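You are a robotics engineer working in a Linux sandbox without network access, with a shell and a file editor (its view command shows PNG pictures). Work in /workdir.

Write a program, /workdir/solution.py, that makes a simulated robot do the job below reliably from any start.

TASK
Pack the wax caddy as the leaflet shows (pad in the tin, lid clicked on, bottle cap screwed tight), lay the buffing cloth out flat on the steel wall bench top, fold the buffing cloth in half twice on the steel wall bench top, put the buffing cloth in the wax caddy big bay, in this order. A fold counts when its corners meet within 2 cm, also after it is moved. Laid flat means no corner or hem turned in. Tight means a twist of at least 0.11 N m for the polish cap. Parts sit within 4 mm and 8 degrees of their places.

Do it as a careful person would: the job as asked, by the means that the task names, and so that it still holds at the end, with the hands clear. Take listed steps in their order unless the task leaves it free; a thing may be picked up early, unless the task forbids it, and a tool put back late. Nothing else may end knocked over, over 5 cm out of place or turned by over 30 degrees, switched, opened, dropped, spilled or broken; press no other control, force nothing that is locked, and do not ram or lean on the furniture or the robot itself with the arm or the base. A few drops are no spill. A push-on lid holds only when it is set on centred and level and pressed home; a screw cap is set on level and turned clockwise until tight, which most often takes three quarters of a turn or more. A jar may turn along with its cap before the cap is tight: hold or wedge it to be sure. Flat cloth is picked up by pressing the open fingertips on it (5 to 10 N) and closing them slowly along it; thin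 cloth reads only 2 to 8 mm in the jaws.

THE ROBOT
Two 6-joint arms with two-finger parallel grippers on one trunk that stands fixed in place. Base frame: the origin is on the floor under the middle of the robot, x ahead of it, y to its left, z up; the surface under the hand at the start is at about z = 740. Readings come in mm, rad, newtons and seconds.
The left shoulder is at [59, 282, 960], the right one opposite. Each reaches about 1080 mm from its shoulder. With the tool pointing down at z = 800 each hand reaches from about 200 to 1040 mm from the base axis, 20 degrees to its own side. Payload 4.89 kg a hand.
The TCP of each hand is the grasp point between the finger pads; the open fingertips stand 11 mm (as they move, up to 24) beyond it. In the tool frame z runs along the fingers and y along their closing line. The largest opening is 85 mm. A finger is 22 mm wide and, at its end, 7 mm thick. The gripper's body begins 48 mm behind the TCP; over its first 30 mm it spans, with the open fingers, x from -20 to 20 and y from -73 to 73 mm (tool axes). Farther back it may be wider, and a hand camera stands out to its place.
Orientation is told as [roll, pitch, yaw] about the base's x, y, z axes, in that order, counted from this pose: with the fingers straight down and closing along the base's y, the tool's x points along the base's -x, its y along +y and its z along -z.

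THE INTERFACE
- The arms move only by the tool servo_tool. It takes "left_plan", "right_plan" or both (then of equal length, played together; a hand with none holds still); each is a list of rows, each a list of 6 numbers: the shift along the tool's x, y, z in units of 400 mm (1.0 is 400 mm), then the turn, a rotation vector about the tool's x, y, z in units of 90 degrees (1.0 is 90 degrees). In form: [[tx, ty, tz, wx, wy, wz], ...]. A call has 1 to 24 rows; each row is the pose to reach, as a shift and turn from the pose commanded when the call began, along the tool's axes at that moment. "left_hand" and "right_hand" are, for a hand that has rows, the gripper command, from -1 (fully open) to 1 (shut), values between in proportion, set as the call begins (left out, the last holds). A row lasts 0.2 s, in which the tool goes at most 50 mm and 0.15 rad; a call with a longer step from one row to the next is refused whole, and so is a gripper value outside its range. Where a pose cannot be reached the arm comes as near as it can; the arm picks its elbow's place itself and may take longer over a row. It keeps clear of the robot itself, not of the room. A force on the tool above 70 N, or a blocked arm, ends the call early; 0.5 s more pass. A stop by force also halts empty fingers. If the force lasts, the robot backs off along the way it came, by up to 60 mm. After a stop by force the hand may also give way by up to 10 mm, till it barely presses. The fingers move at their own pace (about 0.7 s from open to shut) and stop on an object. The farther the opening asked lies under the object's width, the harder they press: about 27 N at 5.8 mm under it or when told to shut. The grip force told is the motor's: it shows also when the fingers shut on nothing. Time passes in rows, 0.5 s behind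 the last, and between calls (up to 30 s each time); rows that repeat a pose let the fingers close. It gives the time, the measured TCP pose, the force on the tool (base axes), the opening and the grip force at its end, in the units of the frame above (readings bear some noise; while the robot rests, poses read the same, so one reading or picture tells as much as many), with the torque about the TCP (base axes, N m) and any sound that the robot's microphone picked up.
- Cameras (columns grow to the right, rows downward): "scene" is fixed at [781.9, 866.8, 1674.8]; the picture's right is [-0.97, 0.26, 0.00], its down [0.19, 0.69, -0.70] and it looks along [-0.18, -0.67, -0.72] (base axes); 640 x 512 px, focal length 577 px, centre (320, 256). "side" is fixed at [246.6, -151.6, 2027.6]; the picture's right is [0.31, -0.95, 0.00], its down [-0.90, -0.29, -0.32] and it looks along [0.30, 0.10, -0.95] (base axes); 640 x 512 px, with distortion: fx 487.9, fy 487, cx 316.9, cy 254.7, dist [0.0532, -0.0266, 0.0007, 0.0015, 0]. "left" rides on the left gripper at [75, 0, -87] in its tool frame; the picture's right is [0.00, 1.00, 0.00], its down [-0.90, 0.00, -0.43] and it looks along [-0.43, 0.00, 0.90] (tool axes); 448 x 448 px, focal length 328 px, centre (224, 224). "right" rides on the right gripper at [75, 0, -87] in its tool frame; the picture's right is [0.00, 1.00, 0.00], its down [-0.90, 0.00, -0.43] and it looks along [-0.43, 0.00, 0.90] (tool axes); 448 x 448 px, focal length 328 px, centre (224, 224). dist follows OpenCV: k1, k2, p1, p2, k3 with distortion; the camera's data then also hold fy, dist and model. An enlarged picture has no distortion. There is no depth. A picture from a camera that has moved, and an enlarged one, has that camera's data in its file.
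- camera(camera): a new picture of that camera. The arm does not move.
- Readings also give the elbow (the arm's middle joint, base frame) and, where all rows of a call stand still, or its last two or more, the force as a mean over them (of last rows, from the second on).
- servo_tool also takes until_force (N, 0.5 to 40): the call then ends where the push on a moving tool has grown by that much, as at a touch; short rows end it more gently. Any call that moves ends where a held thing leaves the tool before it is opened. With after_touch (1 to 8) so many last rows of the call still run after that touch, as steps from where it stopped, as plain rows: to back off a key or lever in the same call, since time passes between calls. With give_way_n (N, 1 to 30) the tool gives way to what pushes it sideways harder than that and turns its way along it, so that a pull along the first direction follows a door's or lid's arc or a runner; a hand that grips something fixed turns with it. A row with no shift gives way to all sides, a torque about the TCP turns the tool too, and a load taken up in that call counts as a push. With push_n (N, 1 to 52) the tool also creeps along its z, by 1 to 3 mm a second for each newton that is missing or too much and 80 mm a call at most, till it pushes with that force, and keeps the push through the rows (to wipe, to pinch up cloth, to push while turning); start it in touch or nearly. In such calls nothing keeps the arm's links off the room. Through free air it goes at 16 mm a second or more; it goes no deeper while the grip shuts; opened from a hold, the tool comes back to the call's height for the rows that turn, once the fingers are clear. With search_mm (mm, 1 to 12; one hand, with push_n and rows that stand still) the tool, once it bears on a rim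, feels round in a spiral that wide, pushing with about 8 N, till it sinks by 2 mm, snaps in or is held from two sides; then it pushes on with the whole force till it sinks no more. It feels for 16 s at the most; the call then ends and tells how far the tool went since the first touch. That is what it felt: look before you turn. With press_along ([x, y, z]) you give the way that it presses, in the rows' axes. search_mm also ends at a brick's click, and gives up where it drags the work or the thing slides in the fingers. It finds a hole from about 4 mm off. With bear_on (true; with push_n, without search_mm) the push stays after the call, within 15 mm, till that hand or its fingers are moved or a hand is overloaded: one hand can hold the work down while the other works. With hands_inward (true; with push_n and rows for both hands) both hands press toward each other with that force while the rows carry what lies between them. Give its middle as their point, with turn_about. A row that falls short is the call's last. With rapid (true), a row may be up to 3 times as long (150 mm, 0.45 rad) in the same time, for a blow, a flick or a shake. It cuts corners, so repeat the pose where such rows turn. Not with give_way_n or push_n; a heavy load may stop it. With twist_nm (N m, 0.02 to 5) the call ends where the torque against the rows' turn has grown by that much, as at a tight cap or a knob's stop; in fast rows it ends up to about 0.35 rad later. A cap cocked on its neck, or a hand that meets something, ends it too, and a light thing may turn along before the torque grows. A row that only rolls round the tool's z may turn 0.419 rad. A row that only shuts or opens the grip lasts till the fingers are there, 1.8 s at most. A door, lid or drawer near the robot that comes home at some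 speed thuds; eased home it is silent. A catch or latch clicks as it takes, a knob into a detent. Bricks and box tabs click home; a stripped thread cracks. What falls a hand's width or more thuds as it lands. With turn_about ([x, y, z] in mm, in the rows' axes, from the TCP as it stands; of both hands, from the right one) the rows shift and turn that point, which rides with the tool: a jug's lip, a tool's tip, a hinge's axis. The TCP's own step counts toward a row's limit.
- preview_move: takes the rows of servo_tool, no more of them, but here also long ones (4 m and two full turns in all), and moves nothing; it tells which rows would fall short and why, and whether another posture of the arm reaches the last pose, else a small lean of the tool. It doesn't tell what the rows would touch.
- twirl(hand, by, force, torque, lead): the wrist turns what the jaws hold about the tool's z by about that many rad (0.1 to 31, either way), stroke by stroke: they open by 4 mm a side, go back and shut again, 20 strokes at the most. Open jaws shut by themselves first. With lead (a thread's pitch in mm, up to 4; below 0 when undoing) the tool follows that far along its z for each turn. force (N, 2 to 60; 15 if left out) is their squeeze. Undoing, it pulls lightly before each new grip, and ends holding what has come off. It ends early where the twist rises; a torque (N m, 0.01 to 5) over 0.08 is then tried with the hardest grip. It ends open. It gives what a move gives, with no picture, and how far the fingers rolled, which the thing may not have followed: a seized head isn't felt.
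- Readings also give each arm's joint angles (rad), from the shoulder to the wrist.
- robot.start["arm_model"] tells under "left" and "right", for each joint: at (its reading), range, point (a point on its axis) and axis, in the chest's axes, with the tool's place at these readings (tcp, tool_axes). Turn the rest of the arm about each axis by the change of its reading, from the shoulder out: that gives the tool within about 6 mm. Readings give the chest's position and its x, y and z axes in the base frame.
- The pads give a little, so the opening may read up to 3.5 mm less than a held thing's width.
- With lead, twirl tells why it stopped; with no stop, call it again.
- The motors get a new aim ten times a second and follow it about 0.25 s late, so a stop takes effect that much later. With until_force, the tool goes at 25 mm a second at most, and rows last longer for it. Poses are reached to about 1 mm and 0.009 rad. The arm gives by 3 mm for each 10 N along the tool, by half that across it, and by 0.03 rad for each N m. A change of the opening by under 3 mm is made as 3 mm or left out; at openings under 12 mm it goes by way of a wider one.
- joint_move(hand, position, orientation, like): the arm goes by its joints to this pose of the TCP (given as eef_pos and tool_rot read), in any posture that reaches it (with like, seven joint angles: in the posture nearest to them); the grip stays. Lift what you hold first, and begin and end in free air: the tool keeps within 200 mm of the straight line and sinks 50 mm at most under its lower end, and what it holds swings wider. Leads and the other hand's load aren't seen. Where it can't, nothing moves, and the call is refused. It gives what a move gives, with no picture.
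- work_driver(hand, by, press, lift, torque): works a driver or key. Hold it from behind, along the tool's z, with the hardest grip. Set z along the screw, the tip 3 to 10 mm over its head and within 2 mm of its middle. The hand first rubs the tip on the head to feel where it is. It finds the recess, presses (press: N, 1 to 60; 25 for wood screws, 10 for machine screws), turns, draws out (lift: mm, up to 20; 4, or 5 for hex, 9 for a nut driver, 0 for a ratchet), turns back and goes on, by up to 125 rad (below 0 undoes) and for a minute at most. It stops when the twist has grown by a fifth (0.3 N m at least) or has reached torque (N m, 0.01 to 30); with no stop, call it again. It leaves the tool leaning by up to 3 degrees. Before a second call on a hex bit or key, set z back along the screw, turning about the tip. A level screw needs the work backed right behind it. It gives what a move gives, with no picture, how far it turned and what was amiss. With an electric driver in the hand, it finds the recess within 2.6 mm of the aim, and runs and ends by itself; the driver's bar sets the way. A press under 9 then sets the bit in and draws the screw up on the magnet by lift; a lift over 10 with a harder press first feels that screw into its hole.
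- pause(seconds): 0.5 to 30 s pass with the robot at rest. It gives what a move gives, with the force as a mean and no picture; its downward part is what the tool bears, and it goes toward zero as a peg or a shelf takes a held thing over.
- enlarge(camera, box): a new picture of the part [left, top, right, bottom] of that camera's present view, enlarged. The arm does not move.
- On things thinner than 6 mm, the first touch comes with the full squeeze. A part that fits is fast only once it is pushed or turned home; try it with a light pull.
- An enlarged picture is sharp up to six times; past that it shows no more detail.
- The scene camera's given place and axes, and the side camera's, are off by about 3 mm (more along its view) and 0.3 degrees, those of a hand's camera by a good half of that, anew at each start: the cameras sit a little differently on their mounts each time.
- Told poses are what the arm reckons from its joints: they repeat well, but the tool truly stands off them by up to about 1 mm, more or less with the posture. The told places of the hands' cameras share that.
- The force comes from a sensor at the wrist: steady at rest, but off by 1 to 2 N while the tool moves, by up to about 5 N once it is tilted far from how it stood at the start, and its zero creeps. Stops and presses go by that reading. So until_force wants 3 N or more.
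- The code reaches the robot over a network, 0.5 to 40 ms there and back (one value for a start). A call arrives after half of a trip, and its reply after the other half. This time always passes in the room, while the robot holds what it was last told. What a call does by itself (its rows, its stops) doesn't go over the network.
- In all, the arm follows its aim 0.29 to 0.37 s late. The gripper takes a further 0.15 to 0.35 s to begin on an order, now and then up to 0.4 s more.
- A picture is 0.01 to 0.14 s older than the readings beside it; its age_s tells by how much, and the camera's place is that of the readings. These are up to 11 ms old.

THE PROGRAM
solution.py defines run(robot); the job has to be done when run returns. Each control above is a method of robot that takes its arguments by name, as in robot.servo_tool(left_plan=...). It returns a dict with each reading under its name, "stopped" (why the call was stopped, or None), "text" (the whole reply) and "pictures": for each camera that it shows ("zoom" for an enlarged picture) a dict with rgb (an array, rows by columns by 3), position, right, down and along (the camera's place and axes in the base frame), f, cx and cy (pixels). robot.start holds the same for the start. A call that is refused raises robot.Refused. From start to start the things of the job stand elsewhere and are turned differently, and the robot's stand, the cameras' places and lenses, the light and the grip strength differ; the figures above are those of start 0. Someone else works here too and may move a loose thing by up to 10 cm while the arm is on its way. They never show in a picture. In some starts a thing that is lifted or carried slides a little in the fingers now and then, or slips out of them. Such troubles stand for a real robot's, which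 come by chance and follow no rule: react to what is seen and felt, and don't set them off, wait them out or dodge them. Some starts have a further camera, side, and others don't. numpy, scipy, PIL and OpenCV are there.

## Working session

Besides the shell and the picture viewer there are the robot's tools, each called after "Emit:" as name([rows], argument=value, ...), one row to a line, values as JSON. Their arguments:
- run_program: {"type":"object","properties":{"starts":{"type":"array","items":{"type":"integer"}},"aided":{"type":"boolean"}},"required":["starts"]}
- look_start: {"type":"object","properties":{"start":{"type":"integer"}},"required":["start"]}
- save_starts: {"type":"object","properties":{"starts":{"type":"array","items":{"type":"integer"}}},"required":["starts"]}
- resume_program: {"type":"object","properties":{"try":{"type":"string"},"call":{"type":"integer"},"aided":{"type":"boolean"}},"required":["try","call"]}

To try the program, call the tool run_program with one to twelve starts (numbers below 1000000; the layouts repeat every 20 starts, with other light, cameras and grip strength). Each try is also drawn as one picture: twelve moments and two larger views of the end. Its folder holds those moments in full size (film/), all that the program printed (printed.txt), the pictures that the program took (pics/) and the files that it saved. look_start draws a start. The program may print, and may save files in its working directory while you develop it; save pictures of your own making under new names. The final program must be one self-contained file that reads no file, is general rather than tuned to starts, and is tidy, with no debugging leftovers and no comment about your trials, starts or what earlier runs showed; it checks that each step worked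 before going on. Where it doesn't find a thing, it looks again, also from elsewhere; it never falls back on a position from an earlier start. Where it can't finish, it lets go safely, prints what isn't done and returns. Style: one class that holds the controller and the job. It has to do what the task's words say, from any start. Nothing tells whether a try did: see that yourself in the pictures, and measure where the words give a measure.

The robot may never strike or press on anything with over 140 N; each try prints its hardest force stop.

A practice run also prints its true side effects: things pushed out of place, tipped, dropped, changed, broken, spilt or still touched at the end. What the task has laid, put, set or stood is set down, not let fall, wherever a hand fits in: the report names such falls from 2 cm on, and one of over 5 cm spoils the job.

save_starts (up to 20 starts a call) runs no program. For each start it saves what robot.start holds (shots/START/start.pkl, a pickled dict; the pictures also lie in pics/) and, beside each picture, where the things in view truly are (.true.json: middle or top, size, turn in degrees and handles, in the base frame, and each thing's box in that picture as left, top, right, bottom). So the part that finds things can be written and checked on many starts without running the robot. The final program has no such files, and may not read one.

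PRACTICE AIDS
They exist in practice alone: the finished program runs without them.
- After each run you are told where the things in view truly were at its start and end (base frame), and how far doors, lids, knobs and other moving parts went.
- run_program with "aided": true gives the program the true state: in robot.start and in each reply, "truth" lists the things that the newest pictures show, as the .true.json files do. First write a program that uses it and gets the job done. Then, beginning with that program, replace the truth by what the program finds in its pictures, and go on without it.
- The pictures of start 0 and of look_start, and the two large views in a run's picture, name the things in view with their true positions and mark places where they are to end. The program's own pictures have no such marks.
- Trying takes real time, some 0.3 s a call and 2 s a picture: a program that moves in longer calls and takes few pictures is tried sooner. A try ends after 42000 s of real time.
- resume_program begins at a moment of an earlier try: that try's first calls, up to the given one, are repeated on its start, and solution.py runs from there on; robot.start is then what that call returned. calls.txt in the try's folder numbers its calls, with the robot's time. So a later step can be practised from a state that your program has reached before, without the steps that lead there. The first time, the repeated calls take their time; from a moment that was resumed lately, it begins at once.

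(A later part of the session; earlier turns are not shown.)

```bash
cd /workdir && cat src/00_head.py src/10_motion.py src/20_camera.py
```

```text
from collections import namedtuple

import cv2
import numpy as np
from scipy import ndimage
from scipy.optimize import least_squares
from scipy.spatial.transform import Rotation

HANDS = ("left", "right")
OTHER = {"left": "right", "right": "left"}
SIDE = {"left": 1, "right": -1}
ARM_BASE = {"left": np.array([60.0, 420.0]), "right": np.array([60.0, -420.0])}
PARKED = {"left": (400.0, 540.0), "right": (400.0, -390.0)}
REACH = 800.0
DOWN = np.diag([-1.0, 1.0, -1.0])
LENS = np.array([75.0, 0.0, -87.0])
TABLE = 740.0
QUARTER = np.pi / 2

# bite: how high over its foot the fingertips take a part. well, mouth, seat: where it goes,
# the height at which its foot enters and the height at which it rests. yaw: of the hand there.
Part = namedtuple("Part", "width height bite well mouth seat yaw")
PARTS = {
    "tin": Part(56, 38, 21, "big well", 760, 744, 0.8),
    "pad": Part(44, 16, 6.5, "big well", 782, 778, 0.8),
    "lid": Part(58, 24, 8, "big well", 782, 775.5, 0.8),
    "bottle": Part(38, 89, 40, "middle well", 760, 744, -QUARTER),
    "cap": Part(25, 17, 4, "middle well", 833, 827, 2.55),
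    "brush": Part(27, 76, 32, "small well", 760, 744, -QUARTER),
}
# What a thing shows from above: a circle's radius, the colour in it, and its depth under the top.
CIRCLES = {
    "tin": (26, "yellow", 0), "pad": (21.7, "orange", 0), "filled tin": (26, "orange", 0), "lid": (28.5, "dark", 0),
    "bottle": (18.6, "white", 19), "cap": (12.3, "green", 0), "brush": (12.7, "dark", 6),
    "big well": (29, "bluish", 0), "middle well": (20.2, "bluish", 0), "small well": (14.2, "bluish", 0),
}
# Places in the caddy, from its middle, along its long side and to the left of that.
CADDY = {"big well": (110, 67), "middle well": (110, -10.5), "small well": (110, -75), "bay": (-39, 0)}

CLOTH = 297.0
DIAGONALS = np.array([[1, 1], [-1, 1], [-1, -1], [1, -1]]) / np.sqrt(2)
Corner = namedtuple("Corner", "xy inward index doubt")
PINCH = 36.0
# A fold is made by lifting the cloth at both ends of the crease. sides: the sides of the outline (left, near,
# right, far) that the left and the right hand take, insets: how far in, yaws: of the hands to the crease,
# turn: the crease's angle to the y axis, forward: the way in which the cloth is laid, lean: of the hands then,
# size and leeway: of the outline that it must give.
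Fold = namedtuple("Fold", "layers sides insets yaws turn forward lean size leeway")
FOLDS = (
    Fold(1, (3, 1), (12, 12), (QUARTER, QUARTER), -QUARTER, np.array([0.0, -1.0]), 0.4, (302, 151), 7),
    Fold(2, (0, 2), (16, 8), (-QUARTER, QUARTER), 0.0, np.array([-1.0, 0.0]), 0.8, (154, 155), 13),
)


class Unfinished(Exception):
    """A step could not be done."""


class WaxKitJob:
    """Controller and job. A pose is [x, y, z, roll, pitch, yaw] in the base frame (mm, rad)."""

    def __init__(self, robot):
        self.robot = robot
        self.state = dict(robot.start)
        self.loose = {}
        self.packed = []
        self.caddy = {}
        self.leaflet = None
        self.cloth = None
        self.work = None
        self.lens_error = {hand: np.zeros(2) for hand in HANDS}

    # ------------------------------------------------------------------ readings

    def note(self, reply):
        self.state.update(reply)
        return reply

    def pose(self, hand):
        """The measured pose, its yaw counted within the range of the last joint."""
        roll, pitch, yaw = self.state[hand + "_tool_rot"]
        heading = -SIDE[hand] * self.state[hand + "_joint angles"][0]
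        return np.array([*self.state[hand + "_eef_pos"], roll, pitch, heading + self.wrap(yaw - heading)])

    def force(self, hand):
        return np.array(self.state[hand + "_contact_force"])

    def opening(self, hand):
        return self.state[hand + "_opening"]

    # ------------------------------------------------------------------ geometry

    @staticmethod
    def wrap(angle, period=2 * np.pi):
        return (angle + period / 2) % period - period / 2

    @staticmethod
    def unit(vector):
        return np.asarray(vector, float) / max(np.linalg.norm(vector), 1e-9)

    @staticmethod
    def turned(vectors, angle):
        return np.asarray(vectors, float) @ [[np.cos(angle), np.sin(angle)], [-np.sin(angle), np.cos(angle)]]

    @staticmethod
    def bearing(vector):
        return np.arctan2(vector[1], vector[0])

    @staticmethod
    def axes(pose):
        return Rotation.from_euler("xyz", pose[3:]).as_matrix() @ DOWN

    @staticmethod
    def at(xy, z, yaw):
        return np.array([xy[0], xy[1], z, 0.0, 0.0, yaw])

    @staticmethod
    def tip(opening):
        """How far the fingertips stand beyond the TCP at this opening."""
        return 24.3 - 57.15 + np.sqrt(57.15 ** 2 - (opening / 2 - 6) ** 2)

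    @staticmethod
    def heading(hand, xy):
        """The yaw at which the last joint is in the middle of its range when the hand is at xy."""
        ray = np.asarray(xy[:2]) - ARM_BASE[hand]
        return np.arctan2(ray[1], ray[0]) + SIDE[hand] * np.arcsin(min(1.0, 134 / np.linalg.norm(ray)))

    @staticmethod
    def stretch(hand, xy):
        return np.linalg.norm(np.asarray(xy[:2]) - ARM_BASE[hand])

    # -------------------------------------------------------------------- motion

    def play(self, tracks, grips=None, **options):
        """Runs equally long lists of poses, one for each hand that moves."""
        for hand, width in (grips or {}).items():
            options[hand + "_hand"] = float(np.clip(1 - width / 42.5, -1, 1))
        done, total = 0, len(next(iter(tracks.values())))
        while True:
            starts = {hand: self.pose(hand) for hand in tracks}
            count = min(24, total - done)
            while count > 1 and any(abs(t[done + count - 1][5] - starts[h][5]) > 3.0 for h, t in tracks.items()):
                count -= 1
            for hand, track in tracks.items():
                back = self.axes(starts[hand]).T
                options[hand + "_plan"] = [
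                    [*map(float, back @ (pose[:3] - starts[hand][:3]) / 400),
                     *map(float, Rotation.from_matrix(back @ self.axes(pose)).as_rotvec() / QUARTER)]
                    for pose in track[done:done + count]]
            reply = self.note(self.robot.servo_tool(**options))
            done += count
            if done == total or reply["stopped"]:
                return reply
            tracks = self.bridged(tracks, done, options.get("rapid", False))
            total = len(next(iter(tracks.values())))

    def bridged(self, tracks, done, rapid):
        """The tracks with rows added where a hand lags too far behind its next row."""
        rows = self.between({h: self.pose(h) for h in tracks}, {h: t[done] for h, t in tracks.items()},
                            140 if rapid else 48, 0.42 if rapid else 0.14)
        return {hand: track[:done] + rows[hand] + track[done + 1:] for hand, track in tracks.items()}

    @staticmethod
    def between(starts, ends, step, turn):
        count = max(max(np.linalg.norm((ends[h] - starts[h])[:3]) / step,
                        np.linalg.norm((ends[h] - starts[h])[3:]) / turn) for h in starts)
        count = max(1, int(np.ceil(count)))
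        return {h: list(np.linspace(starts[h], ends[h], count + 1)[1:]) for h in starts}

    def follow(self, paths, step=45.0, turn=0.14, hold=0, grips=None, **options):
        """Moves one or both hands through their waypoints in straight lines."""
        tracks = {hand: [] for hand in paths}
        last = {hand: self.pose(hand) for hand in paths}
        for index in range(max(map(len, paths.values()))):
            ends = {hand: np.array(path[min(index, len(path) - 1)], float) for hand, path in paths.items()}
            for hand, rows in self.between(last, ends, step, turn).items():
                tracks[hand] += rows
            last = ends
        return self.play({h: t + [t[-1]] * hold for h, t in tracks.items()}, grips, **options)

    def move(self, hand, *poses, grip=None, **options):
        return self.follow({hand: poses}, grips=None if grip is None else {hand: grip}, **options)

    def fly(self, paths, grips=None):
        """A brisk move of empty hands through free air."""
        return self.follow(paths, step=90.0, turn=0.36, hold=1, grips=grips, rapid=True)

    def stand(self, grips, rows=1, **options):
        """Sets the grip of hands that stand still."""
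        return self.play({hand: [self.pose(hand)] * rows for hand in grips}, grips, **options)

    def raised(self, hand, z):
        pose = self.pose(hand)
        pose[2] = max(pose[2], z)
        return pose

    def detour(self, hand, goal, z):
        """Waypoints up to height z, round the leaflet and on to the goal."""
        start = self.raised(hand, z)
        over = np.array([*goal[:2], max(z, goal[2]), *goal[3:]])
        way = [start, over, goal]
        if self.leaflet is not None and abs(start[1] - goal[1]) > 30:
            front, (right, left) = self.leaflet[:, 0].min() - 75, self.leaflet[:, 1]
            if min(start[1], goal[1]) < left + 100 and max(start[1], goal[1]) > right - 100:
                way[1:1] = [np.array([min(pose[0], front), *pose[1:]]) for pose in (start, over)]
        kept = [self.pose(hand)]
        for pose in way[:-1]:
            if min(np.abs(pose - other).max() for other in (kept[-1], goal)) > 3:
                kept.append(pose)
        return kept[1:] + [goal]

    def travel(self, hand, goal, grip=None):
        """Takes an empty hand over everything that stands on the bench."""
        self.fly({hand: self.detour(hand, goal, 890)}, None if grip is None else {hand: grip})

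    def park(self, hand):
        goal = self.at(PARKED[hand], 1040, 0.0)
        if np.linalg.norm((self.pose(hand) - goal)[:3]) > 20:
            self.travel(hand, goal)

    # ------------------------------------------------------------------- cameras

    def picture(self, hand, around=None, half=None):
        """A hand camera's whole view, the open fingers blanked; or half (mm) each side of a point, enlarged."""
        if around is None:
            pic = self.note(self.robot.camera(camera=hand))["pictures"][hand]
            image = pic["rgb"].astype(np.float32)
            image[262:, :125] = image[262:, 325:] = image[425:] = np.nan
            return {**pic, "image": image}
        pose = self.pose(hand)
        axes = self.axes(pose)
        lens = {"position": pose[:3] + axes @ LENS, "right": axes[:, 1], "down": axes @ [-0.902, 0, -0.431],
                "along": axes @ [-0.431, 0, 0.902], "f": 328, "cx": 224, "cy": 224}
        size = np.clip(half * 328 / ((np.asarray(around) - lens["position"]) @ lens["along"]), 38, 223)
        middle = np.clip(self.project(lens, around), size, 448 - size)
        box = [int(round(edge)) for edge in (*(middle - size), *(middle + size))]
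        pic = self.note(self.robot.enlarge(camera=hand, box=box))["pictures"]["zoom"]
        return {**pic, "image": pic["rgb"].astype(np.float32)}

    def eye(self, xy, height, offset=(0, 0), yaw=0.0):
        """The pose in which the camera, so high over the bench and so far aside, sees xy clear of the fingers."""
        pose = np.array([0, 0, 0, -np.arctan2(offset[1], height), 0.235 + np.arctan2(offset[0], height), yaw])
        pose[:3] = [*(xy + self.turned(offset, yaw)), TABLE + height] - self.axes(pose) @ LENS
        return pose

    def overhead(self, xy, z, yaw):
        """The upright pose in which the camera stands over a point of the level z."""
        return self.at(xy + self.turned([LENS[0] - 10, 0], yaw), z + 190 + LENS[2], yaw)

    @staticmethod
    def project(pic, points):
        """Pixel coordinates (column, row) of points of the base frame."""
        ray = np.asarray(points, float) - pic["position"]
        depth = np.maximum(ray @ pic["along"], 1e-3)
        return np.stack([pic["cx"] + pic["f"] * (ray @ pic["right"]) / depth,
                         pic["cy"] + pic["f"] * (ray @ pic["down"]) / depth], -1) - 0.5

    @staticmethod
    def grid(low, high, pitch):
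        return np.moveaxis(np.mgrid[low[0]:high[0]:pitch, low[1]:high[1]:pitch], 0, -1)

    def sample(self, pic, points, z):
        """The colours at these points of the level z; NaN where the picture does not show them."""
        pixels = self.project(pic, np.concatenate([points, np.full((*points.shape[:-1], 1), z)], -1))
        return cv2.remap(pic["image"], pixels.astype(np.float32), None, cv2.INTER_LINEAR, borderValue=[np.nan] * 3)

    @staticmethod
    def tint(colours, name):
        """How clearly colours are of this kind: 0.5 is the border, 0 and 1 are sure."""
        red, green, blue = np.moveaxis(colours, -1, 0)
        top = np.maximum(np.maximum(red, green), blue) + 10
        excess = {
            "yellow": lambda: np.minimum(np.minimum(red, green) - blue - 0.18 * top, green - 0.7 * red) / top,
            "orange": lambda: np.minimum(red - blue - 0.45 * top, 0.75 * red - green) / top,
            "green": lambda: (green - np.maximum(red, blue)) / top - 0.08,
            "blue": lambda: np.minimum(blue - red - 0.2 * top, green - red) / top,
            "purple": lambda: (np.minimum(red, blue) - green) * 3 / (red + green + blue + 30) - 0.17,
            "bluish": lambda: (blue - red) / top + 0.02,
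            "dark": lambda: np.minimum((150 - top) / 400, np.minimum(red - green, red - blue) / top + 0.15),
            "white": lambda: np.minimum((top - 125) / 400, np.minimum(red, blue) / top - 0.54),
        }[name]()
        return np.clip(0.5 + 5 * excess, 0, 1)

    @staticmethod
    def mean_seen(layers, fewest=1):
        """The mean over the views that show a point; 0 where too few of them do."""
        seen = np.isfinite(layers).sum(0)
        return np.nansum(layers, 0) / np.maximum(seen, 1) * (seen >= fewest)

    @staticmethod
    def outline(mask):
        """The border of the largest patch of a mask, as array indices."""
        borders = cv2.findContours(mask.astype(np.uint8), cv2.RETR_EXTERNAL, cv2.CHAIN_APPROX_NONE)[0]
        return max(borders, key=cv2.contourArea)[:, 0, ::-1] if borders else np.zeros((0, 2), int)
```

```bash
cd /workdir && cat src/30_scene.py src/40_pack.py
```

```text
    # ------------------------------------------------- finding the parts and the caddy

    @staticmethod
    def roundness(colours, radius):
        """For each point of a plan, how much of the circle round it (radius in cells) is an edge."""
        shade = cv2.GaussianBlur(np.log(colours + 25), (0, 0), 0.8)
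        along_x, along_y = np.gradient(shade, axis=(0, 1))
        strength = (along_x ** 2 + along_y ** 2).sum(-1) + 0.004
        fields = [(along_x ** 2 - along_y ** 2).sum(-1) / strength, 2 * (along_x * along_y).sum(-1) / strength]
        x, y = np.mgrid[-int(radius + 4):int(radius + 4) + 1, -int(radius + 4):int(radius + 4) + 1]
        ring = np.exp(-(np.hypot(x, y) - radius) ** 2 / 2)
        kernels = [ring * wave(2 * np.arctan2(y, x)) / ring.sum() for wave in (np.cos, np.sin)]
        return sum(cv2.filter2D(np.nan_to_num(field), -1, kernel) for field, kernel in zip(fields, kernels))

    def likeness(self, pic, name, points, z, pitch):
        """For each point, how well the circle of this thing, seen at height z, fits there."""
        radius, colour = CIRCLES[name][:2]
        colours = self.sample(pic, points, z)
        size = 2 * int(0.55 * radius / pitch) + 1
        inside = cv2.blur(np.nan_to_num(self.tint(colours, colour)), (size, size))
        hidden = cv2.blur(np.isnan(colours[..., 0]).astype(np.float32), (2 * size, 2 * size)) > 0.12
        return np.where(hidden, np.nan, self.roundness(colours, radius / pitch) * inside)

    def find_part(self, views, name, low, high):
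        """Where several views agree that the part stands, or None."""
        points = self.grid(low, high, 1.8)
        z = TABLE + PARTS[name].height - CIRCLES[name][2]
        score = self.mean_seen([self.likeness(pic, name, points, z, 1.8) for pic in views], 2)
        for other, xy in self.loose.items():
            if other != name:
                score[np.linalg.norm(points - xy, axis=-1) < PARTS[other].width / 2 + 12] = 0
        back = self.turned(self.unit(self.leaflet[1] - self.leaflet[0]), -QUARTER)
        score[((points - self.leaflet[0]) @ back > 0) & (points[..., 1] < self.leaflet[1, 1] + 20)] = 0
        self.last = score, points  # dev
        return points.reshape(-1, 2)[score.argmax()] if score.max() > (0.28 if name == "bottle" else 0.4) else None

    def find_caddy(self, views):
        points = self.grid((300, -750), (1050, 50), 2.0)
        blue = self.mean_seen([self.tint(self.sample(pic, points, 770), "blue") for pic in views])
        border = points[tuple(self.outline(cv2.blur(blue, (3, 3)) > 0.6).T)]
        if len(border) < 300:
            return False
        middle, sides, angle = cv2.minAreaRect(border.astype(np.float32))
        self.last = sides  # dev
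        angle = self.wrap(np.radians(angle) + QUARTER * (sides[0] < sides[1]), np.pi)
        if np.abs(np.sort(sides) - (222, 300)).max() > 14:
            return False
        self.caddy = {name: middle + self.turned(place, angle) for name, place in CADDY.items()}
        return True

    def find_leaflet(self, views):
        """The lower edge of the leaflet: a line 420 mm long on the bench, brighter behind than before."""
        best = 0.3
        for angle in np.radians(np.arange(-16, 17, 2)):
            points = self.turned(self.grid((-230, -600), (230, 600), 3.0), angle) + (800, 0)
            steps = []
            for pic in views:
                colours = self.sample(pic, points, TABLE + 1)
                behind, before = np.roll(colours, -2, 0), np.roll(colours, 2, 0)
                rise = np.log((behind[..., 0] + 25) / (before[..., 0] + 25))
                steps.append(np.tanh(8 * rise) * self.tint(behind, "white"))
            score = cv2.blur(self.mean_seen(steps, 2), (140, 2))[4:-4, 70:-70]
            if score.max() > best:
                best, middle = score.max(), points[4:-4, 70:-70].reshape(-1, 2)[score.argmax()]
                self.leaflet = middle + self.turned([[0, -210], [0, 210]], angle)
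        self.last = best  # dev
        return best > 0.3

    def find_heap(self, views):
        points = self.grid((200, -600), (1050, 700), 2.0)
        purple = self.mean_seen([self.tint(self.sample(pic, points, TABLE + 10), "purple") for pic in views])
        border = points[tuple(self.outline(purple > 0.4).T)]
        if len(border) > 100:
            self.cloth = border
        return len(border) > 100

    def fit_circle(self, pic, name, xy, z):
        """The middle and radius of the thing's circle near xy in a close picture, or None."""
        radius = CIRCLES[name][0]
        points = self.grid(xy - radius - 22, xy + radius + 22, 0.7)
        score = np.nan_to_num(self.likeness(pic, name, points, z, 0.7))
        score[np.linalg.norm(points - xy, axis=-1) > 16] = 0
        self.last = score.max()  # dev
        if score.max() < 0.15:
            return None
        circle = np.array([*points.reshape(-1, 2)[score.argmax()], radius])
        rays = np.stack([wave(np.linspace(0, 2 * np.pi, 120, endpoint=False)) for wave in (np.cos, np.sin)], -1)
        for band in (1.8, 1.0):
            radii = circle[2] + np.arange(-band - 0.6, band + 0.6, 0.1)
            shade = np.log(self.sample(pic, circle[:2] + rays[:, None] * radii[:, None], z) + 25)
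            slope = np.linalg.norm(ndimage.gaussian_filter(shade, (0.7, 1.5, 0), (0, 1, 0)), axis=-1)[:, 6:-6]
            seen = np.isfinite(slope).all(1)
            edge = circle[:2] + rays[seen] * radii[6:-6][slope[seen].argmax(1), None]
            circle = least_squares(lambda c: np.linalg.norm(edge - c[:2], axis=1) - c[2], circle,
                                   loss="cauchy", f_scale=0.2).x
        return circle

    def centre(self, hand, name, xy, top):
        """Measures where a round thing under the hand's camera is; None if it is not there."""
        self.note(self.robot.pause(seconds=0.5))
        z = top - CIRCLES[name][2]
        circle = self.fit_circle(self.picture(hand, [*xy, z], 52), name, xy, z)
        self.log("centre", name, xy, circle, round(float(self.last), 2), self.true_at(name))  # dev
        if circle is None:
            return None
        return circle[:2] - self.turned(self.lens_error[hand], self.pose(hand)[5])

    def calibrate(self):
        """Finds how the right camera sits: its error changes sign when the hand turns half round."""
        seen = []
        for yaw in (QUARTER, -QUARTER):
            self.travel("right", self.overhead(self.caddy["middle well"], 760, yaw))
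            seen.append(self.centre("right", "middle well", self.caddy["middle well"], 760))
        if any(xy is None for xy in seen) or np.linalg.norm(seen[0] - seen[1]) > 12:
            return False
        self.lens_error["right"] += self.turned((seen[0] - seen[1]) / 2, -QUARTER)
        self.shift_caddy((seen[0] + seen[1]) / 2 - self.caddy["middle well"])
        return True

    def shift_caddy(self, shift):
        self.caddy = {name: xy + shift for name, xy in self.caddy.items()}

    def survey(self, names):
        """Looks over the whole bench with both hand cameras for the fixed things and these parts."""
        for height in (520, 470, 580):
            self.fly({hand: self.detour(hand, self.at(PARKED[hand], 1100, 0.0), 900) for hand in HANDS},
                     dict.fromkeys(HANDS, 85))
            views = []
            for x, y in ((420, 480), (680, 480), (680, 320), (420, 320), (420, 140), (680, 140)):
                self.fly({"left": [self.eye((x, y), height, (-40, 0))],
                          "right": [self.eye((x, y - 530), height, (-40, 0))]})
                views += [self.picture(hand) for hand in HANDS]
            if self.find_caddy(views) and self.find_leaflet(views) and self.find_heap(views):
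                break
        else:
            raise Unfinished("the caddy, the leaflet or the cloth was not found")
        for name in names:
            self.update_part(views, name, (230, -560), (920, 640))
        self.log("survey", self.caddy["bay"], self.leaflet.ravel(), self.loose)  # dev

    def update_part(self, views, name, low, high):
        xy = self.find_part(views, name, low, high)
        self.loose.pop(name, None)
        if xy is not None:
            self.loose[name] = xy

    def look_again(self, hand, name):
        """Looks from three sides for a part that is not where it was thought to be."""
        self.say("look again " + name, [hand])  # dev
        xy = self.loose[name]
        views = []
        for offset in ((-170, 0), (-70, -110), (-70, 110)):
            self.travel(hand, self.eye(xy, 440, offset), 85)
            views.append(self.picture(hand))
        self.update_part(views, name, xy - 200, xy + 200)
        self.log("found", self.loose.get(name), self.T.get(TRUE[name]))  # dev

    # ------------------------------------------------------------ handling parts

    def obstacles(self, skip=None):
        """Upright cylinders (x, y, radius, top) round what stands on the bench."""
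        found = [[*xy, PARTS[name].width / 2, TABLE + PARTS[name].height]
                 for name, xy in self.loose.items() if name != skip]
        found += [[*self.caddy[part.well], part.width / 2, part.seat + part.height]
                  for part in map(PARTS.get, self.packed)]
        found += [[*xy, 8, TABLE + 35] for xy in self.cloth[::8] if skip != "cloth"]
        found += [[*(self.caddy["bay"] + (x, y)), 8, 770]
                  for x in range(-105, 186, 29) for y in range(-105, 106, 21) if abs(x) > 104 or abs(y) > 104]
        back = self.turned(self.unit(self.leaflet[1] - self.leaflet[0]), -QUARTER)
        found += [[*(foot + back * depth), 8, TABLE + 20 + depth * 2.75]
                  for foot in np.linspace(*self.leaflet, 30) for depth in range(0, 100, 12)]
        return np.array(found)

    def gaps(self, pose, opening, obstacles, load=None):
        """The level and the upright gaps between the parts of an upright hand and the obstacles."""
        hand = [[0, 0, 42, 48], [-80, 0, 28, 62], [42, 0, 22, 62], [0, 0, 65, 150]]
        for side in (-1, 1):
            hand += [[0, side * (opening / 2 + 2), 11, -24], [0, side * (opening / 2 + 13), 14, 12],
                     [0, side * (40 + opening / 6), 20, 35]]
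        if load:
            hand.append([0, 0, PARTS[load].width / 2, -self.grip_height(load, 0)])
        hand = np.array(hand, float)
        apart = np.linalg.norm(pose[:2] + self.turned(hand[:, None, :2], pose[5]) - obstacles[:, :2], axis=2)
        return apart - hand[:, 2:3] - obstacles[:, 2], pose[2] + hand[:, 3:] - obstacles[:, 3]

    def free_pose(self, hand, pose_at, opening, skip, wish):
        """Of the poses that pose_at gives for each yaw, one that is clear, in reach and near the wished yaw."""
        obstacles = self.obstacles(skip)

        def merit(pose):
            return (min(25, np.maximum(*self.gaps(pose, opening, obstacles)).min()) - 3 * abs(pose[5] - wish)
                    - max(0, self.stretch(hand, pose) - REACH - 30)
                    - 100 * max(0, abs(pose[5] - self.heading(hand, pose)) - 2.6))
        return max((pose_at(yaw) for yaw in np.radians(np.arange(-135, 136, 15))), key=merit)

    def holds(self, hand, name):
        return abs(self.opening(hand) - PARTS[name].width + 2) < 4.5

    def grip_height(self, name, foot):
        return foot + PARTS[name].bite + self.tip(PARTS[name].width)

    def pick(self, hand, name):
        """Takes a part from where it was last seen; False if it is not there or not held."""
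        part = PARTS[name]
        top, opening = TABLE + part.height, part.width + 16
        wish = -QUARTER if hand == "right" else self.heading(hand, self.loose[name])
        view = self.free_pose(hand, lambda yaw: self.overhead(self.loose[name], top, yaw), opening, name, wish)
        self.travel(hand, view, opening)
        xy = self.centre(hand, name, self.loose[name], top)
        if xy is None:
            return False
        self.loose[name] = xy
        height = self.grip_height(name, TABLE)
        grasp = self.free_pose(hand, lambda yaw: self.at(xy, height, yaw), opening, name, view[5])
        self.move(hand, self.at(xy, view[2], grasp[5]), self.at(xy, top + 15 + self.tip(opening), grasp[5]), hold=1)
        z = top - CIRCLES[name][2]
        if self.fit_circle(self.picture(hand, [*xy, z], 52), name, xy, z) is None:
            return False
        self.move(hand, grasp, step=5, until_force=5)
        if self.pose(hand)[2] > grasp[2] + 5:
            return False
        self.stand({hand: 0})
        self.say("gripped " + name + self.in_hand(hand, name), [hand])  # dev
        if self.holds(hand, name):
            self.move(hand, self.raised(hand, grasp[2] + 14), step=10)
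        else:
            self.stand({hand: opening})
        return self.holds(hand, name)

    def carry(self, hand, name, goal):
        """Brings the held part to the goal, no higher than what is in the way asks; False if it is lost."""
        corners = [self.pose(hand), *self.detour(hand, goal, 0)]
        path = np.array([row for start, end in zip(corners, corners[1:])
                         for row in [start, *self.between({hand: start}, {hand: end}, 30, 0.3)[hand][:-1]]] + [goal])
        obstacles = self.obstacles(name)
        needed = []
        for pose in path:
            level, upright = self.gaps(self.at(pose, 0, pose[5]), PARTS[name].width, obstacles, name)
            needed.append(np.max(18 - upright[level < 18], initial=self.grip_height(name, TABLE + 14)))
        needed[-1] = max(needed[-1], goal[2])
        rows = np.arange(len(path))
        path[:, 2] = (np.array(needed) - 20 * np.maximum(0, np.abs(rows - rows[:, None]) - 1)).max(1)
        reply = self.move(hand, *path, goal, step=40, turn=0.32, hold=1, rapid=True)
        self.say("carried %s top %d" % (name, path[:, 2].max()), [hand])  # dev
        self.loose[name] = self.pose(hand)[:2]
        return self.holds(hand, name) and not reply["stopped"]

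    def lower(self, hand, pose):
        """Sinks gently toward the pose till the held part bears; tells how far above the pose that is."""
        self.move(hand, pose - [0, 0, 3, 0, 0, 0], step=2.5, until_force=4)
        self.say("lowered gap %.1f" % (self.pose(hand)[2] - pose[2]), [hand])  # dev
        return self.pose(hand)[2] - pose[2]

    def let_go(self, hand, name, margin=6):
        """Takes the load off the held part, opens a little and rises."""
        load = self.force(hand)[2]
        if load > 6:
            self.move(hand, self.pose(hand) + [0, 0, 0.3 * (load - 3), 0, 0, 0])
        self.stand({hand: PARTS[name].width + margin})
        self.move(hand, self.pose(hand) + [0, 0, PARTS[name].height - PARTS[name].bite + 12, 0, 0, 0], step=15)

    def free_spot(self, name):
        """A clear place on the bench that both hands reach."""
        obstacles = self.obstacles(name)

        def merit(xy):
            gap = (np.linalg.norm(obstacles[:, :2] - xy, axis=1) - obstacles[:, 2]).min()
            return (min(gap, 115) - 0.05 * np.linalg.norm(xy - self.loose[name]) - max(0, 340 - xy[0])
                    - sum(max(0, self.stretch(hand, xy) - REACH + 110) for hand in HANDS))
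        return max(self.caddy["bay"] + self.grid((-270, 215), (60, 520), 15).reshape(-1, 2), key=merit)

    def set_down(self, hand, name):
        """Stands the held part on a clear place of the bench."""
        spot = self.free_spot(name)
        rest = self.free_pose(hand, lambda yaw: self.at(spot, self.grip_height(name, TABLE), yaw),
                              PARTS[name].width + 10, name, self.pose(hand)[5])
        if self.carry(hand, name, rest + [0, 0, 16, 0, 0, 0]):
            self.lower(hand, rest)
            self.let_go(hand, name, 10)
        elif self.holds(hand, name):
            raise Unfinished(f"the hand was stopped while it carried the {name}")
        else:
            self.look_again(hand, name)

    def uncover(self, xy):
        """Draws the cloth a little away from a point."""
        middle = self.cloth.mean(0)
        away = self.unit(middle - xy)
        yaw = self.wrap(self.bearing(away), np.pi)
        self.park("right")
        if self.pinch({"left": (middle + 15 * away, yaw)}):
            self.move("left", self.raised("left", 785), self.at(middle + 80 * away, 785, yaw), step=15)
            self.stand({"left": 45})
        self.move("left", self.raised("left", 880))

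    def fetch(self, name):
        """Ends with the part in the right hand; the left one brings it nearer if need be."""
        pulls = 0
        for _ in range(10):
            if name not in self.loose:
                self.survey([name])
            xy = self.loose.get(name, self.cloth.mean(0) - 100)
            covered = np.linalg.norm(self.cloth - xy, axis=1).min() < PARTS[name].width / 2 + 2
            if pulls < 2 and (covered or name not in self.loose):
                self.log("uncover", name, xy)  # dev
                self.uncover(xy)
                self.loose.pop(name, None)
                pulls += 1
            if name not in self.loose:
                continue
            hand = "right" if self.stretch("right", xy) < REACH else "left"
            self.park(OTHER[hand])
            if not self.pick(hand, name):
                self.look_again(hand, name)
            elif hand == "left":
                self.set_down(hand, name)
            else:
                return
        raise Unfinished(f"the {name} could not be found or picked up")

    # ------------------------------------------------------------------- packing

    def sag(self, name):
        """How far the held part has slid down in the fingers, felt on the floor of the bay."""
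        floor = self.at(self.caddy["bay"], self.grip_height(name, 744), self.pose("right")[5])
        if not self.carry("right", name, floor + [0, 0, 18, 0, 0, 0]):
            return 0.0
        sag = self.lower("right", floor)
        self.move("right", self.pose("right") + [0, 0, 25, 0, 0, 0], step=15)
        return max(0.0, sag)

    def insert(self, name):
        """Puts the part that the right hand holds into its seat and keeps hold of it."""
        part = PARTS[name]
        below = {"pad": "tin", "lid": "filled tin", "cap": "bottle"}.get(name, part.well)
        depth = part.mouth - part.seat
        sag, seated = (self.sag(name), 3) if name in ("lid", "cap") else (0, max(9, depth - 3.5))
        for _ in range(2):
            if not (self.holds("right", name)
                    and self.carry("right", name, self.overhead(self.caddy[part.well], part.mouth, -QUARTER))):
                return False
            xy = self.centre("right", below, self.caddy[part.well], part.mouth)
            if xy is None:
                return False
            self.shift_caddy(xy - self.caddy[part.well])
            seat = self.at(xy, self.grip_height(name, part.seat) + sag, part.yaw)
            view = self.pose("right")
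            self.move("right", self.at(view, view[2], part.yaw), self.at(xy, view[2], part.yaw),
                      seat + [0, 0, depth + 14, 0, 0, 0], step=30, turn=0.3, hold=1, rapid=True)
            gap = self.lower("right", seat)
            if gap < seated or not self.holds("right", name):
                return self.holds("right", name)
            self.play({"right": [self.pose("right")] * 2}, push_n=10, search_mm=4)
            self.say("searched gap %.1f" % (self.pose("right")[2] - seat[2]), ["right"])  # dev
            if self.pose("right")[2] - seat[2] < np.clip(gap - depth + 5, 3, seated):
                return self.holds("right", name)
            if name == "cap":
                self.move("right", self.pose("right") + [0, 0, 1, 0, 0, 0.2])
            self.move("right", self.raised("right", seat[2] + depth + 20), step=8)
        return False

    def sits(self, name):
        """Tells whether the part is seen in its place."""
        part = PARTS[name]
        top = part.seat + part.height
        self.fly({"right": [self.raised("right", 880), self.at(self.caddy[part.well] - (0, 65), 880, self.pose("right")[5]),
                            self.overhead(self.caddy[part.well], top, -QUARTER)]})
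        xy = self.centre("right", name, self.caddy[part.well], top)
        return xy is not None and np.linalg.norm(xy - self.caddy[part.well]) < 7

    def pack(self, name):
        for _ in range(4):
            self.fetch(name)
            if not self.insert(name):
                if self.holds("right", name):
                    self.set_down("right", name)
                    self.survey([name])
                else:
                    self.look_again("right", name)
                continue
            if name == "cap":
                self.screw(self.pose("right")[5] - self.heading("right", self.pose("right")) + 2.6, 7)
            self.let_go("right", name)
            if self.sits(name):
                self.packed.append(name)
                del self.loose[name]
                return
            self.look_again("right", name)
        raise Unfinished(f"the {name} would not go into its place")

    def touch_top(self, name, top, yaw):
        """Rests the shut fingertips of the right hand on the top of a packed part."""
        xy, view = self.caddy[PARTS[name].well], self.pose("right")
        self.fly({"right": [self.at(view, max(view[2], top + 45), yaw), self.at(xy, top + 45, yaw)]}, {"right": 0})
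        self.move("right", self.at(xy, top + 33, yaw))
        self.move("right", self.at(xy, top + 20, yaw), step=2.5, until_force=4)

    def press_lid(self):
        """Presses the lid till it clicks; a lid that takes the hardest push and lies low is home too."""
        self.touch_top("lid", 800, PARTS["lid"].yaw)
        for push in (30, 48):
            clicked = "heard: snap" in self.stand({"right": 0}, rows=6, push_n=push)["text"]
            self.say("pressed lid", ["right"])  # dev
            if clicked:
                break
        low = self.pose("right")[2] < 824
        self.move("right", self.raised("right", 860), step=10)
        if not (clicked or low):
            raise Unfinished("the lid did not click on")

    def screw(self, by, push):
        """Turns the pressing right hand clockwise, easing off what pushes it sideways; gives the twist."""
        ease = np.clip(0.15 * self.force("right")[:2], -1.5, 1.5)
        self.move("right", self.pose("right") + [*ease, 0, 0, 0, -by], push_n=push)
        self.log("screwed %.2f" % self.pose("right")[5], self.state["right_wrist_torque"][2], self.force("right"))  # dev
        return self.state["right_wrist_torque"][2]

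    def tighten_cap(self):
        """Turns the started cap with the fingertips, whose push keeps the bottle from turning along."""
        for _ in range(3):
            self.touch_top("cap", 841, self.heading("right", self.caddy["middle well"]) + 2.7)
            self.stand({"right": 0}, rows=3, push_n=48)
            twists = [0.0]
            while len(twists) < 14 and sum(twists[-2:]) < 0.36:
                twists.append(self.screw(0.41, 48))
            self.move("right", self.raised("right", 890), step=10)
            if sum(twists[-2:]) >= 0.36:
                return
        raise Unfinished("the cap did not come tight")

    def pack_caddy(self):
        self.survey(PARTS)
        if not self.calibrate():
            self.survey([])
            self.calibrate()
        for name in PARTS:
            self.pack(name)
            if name == "lid":
                self.press_lid()
            if name == "cap":
                self.tighten_cap()
```

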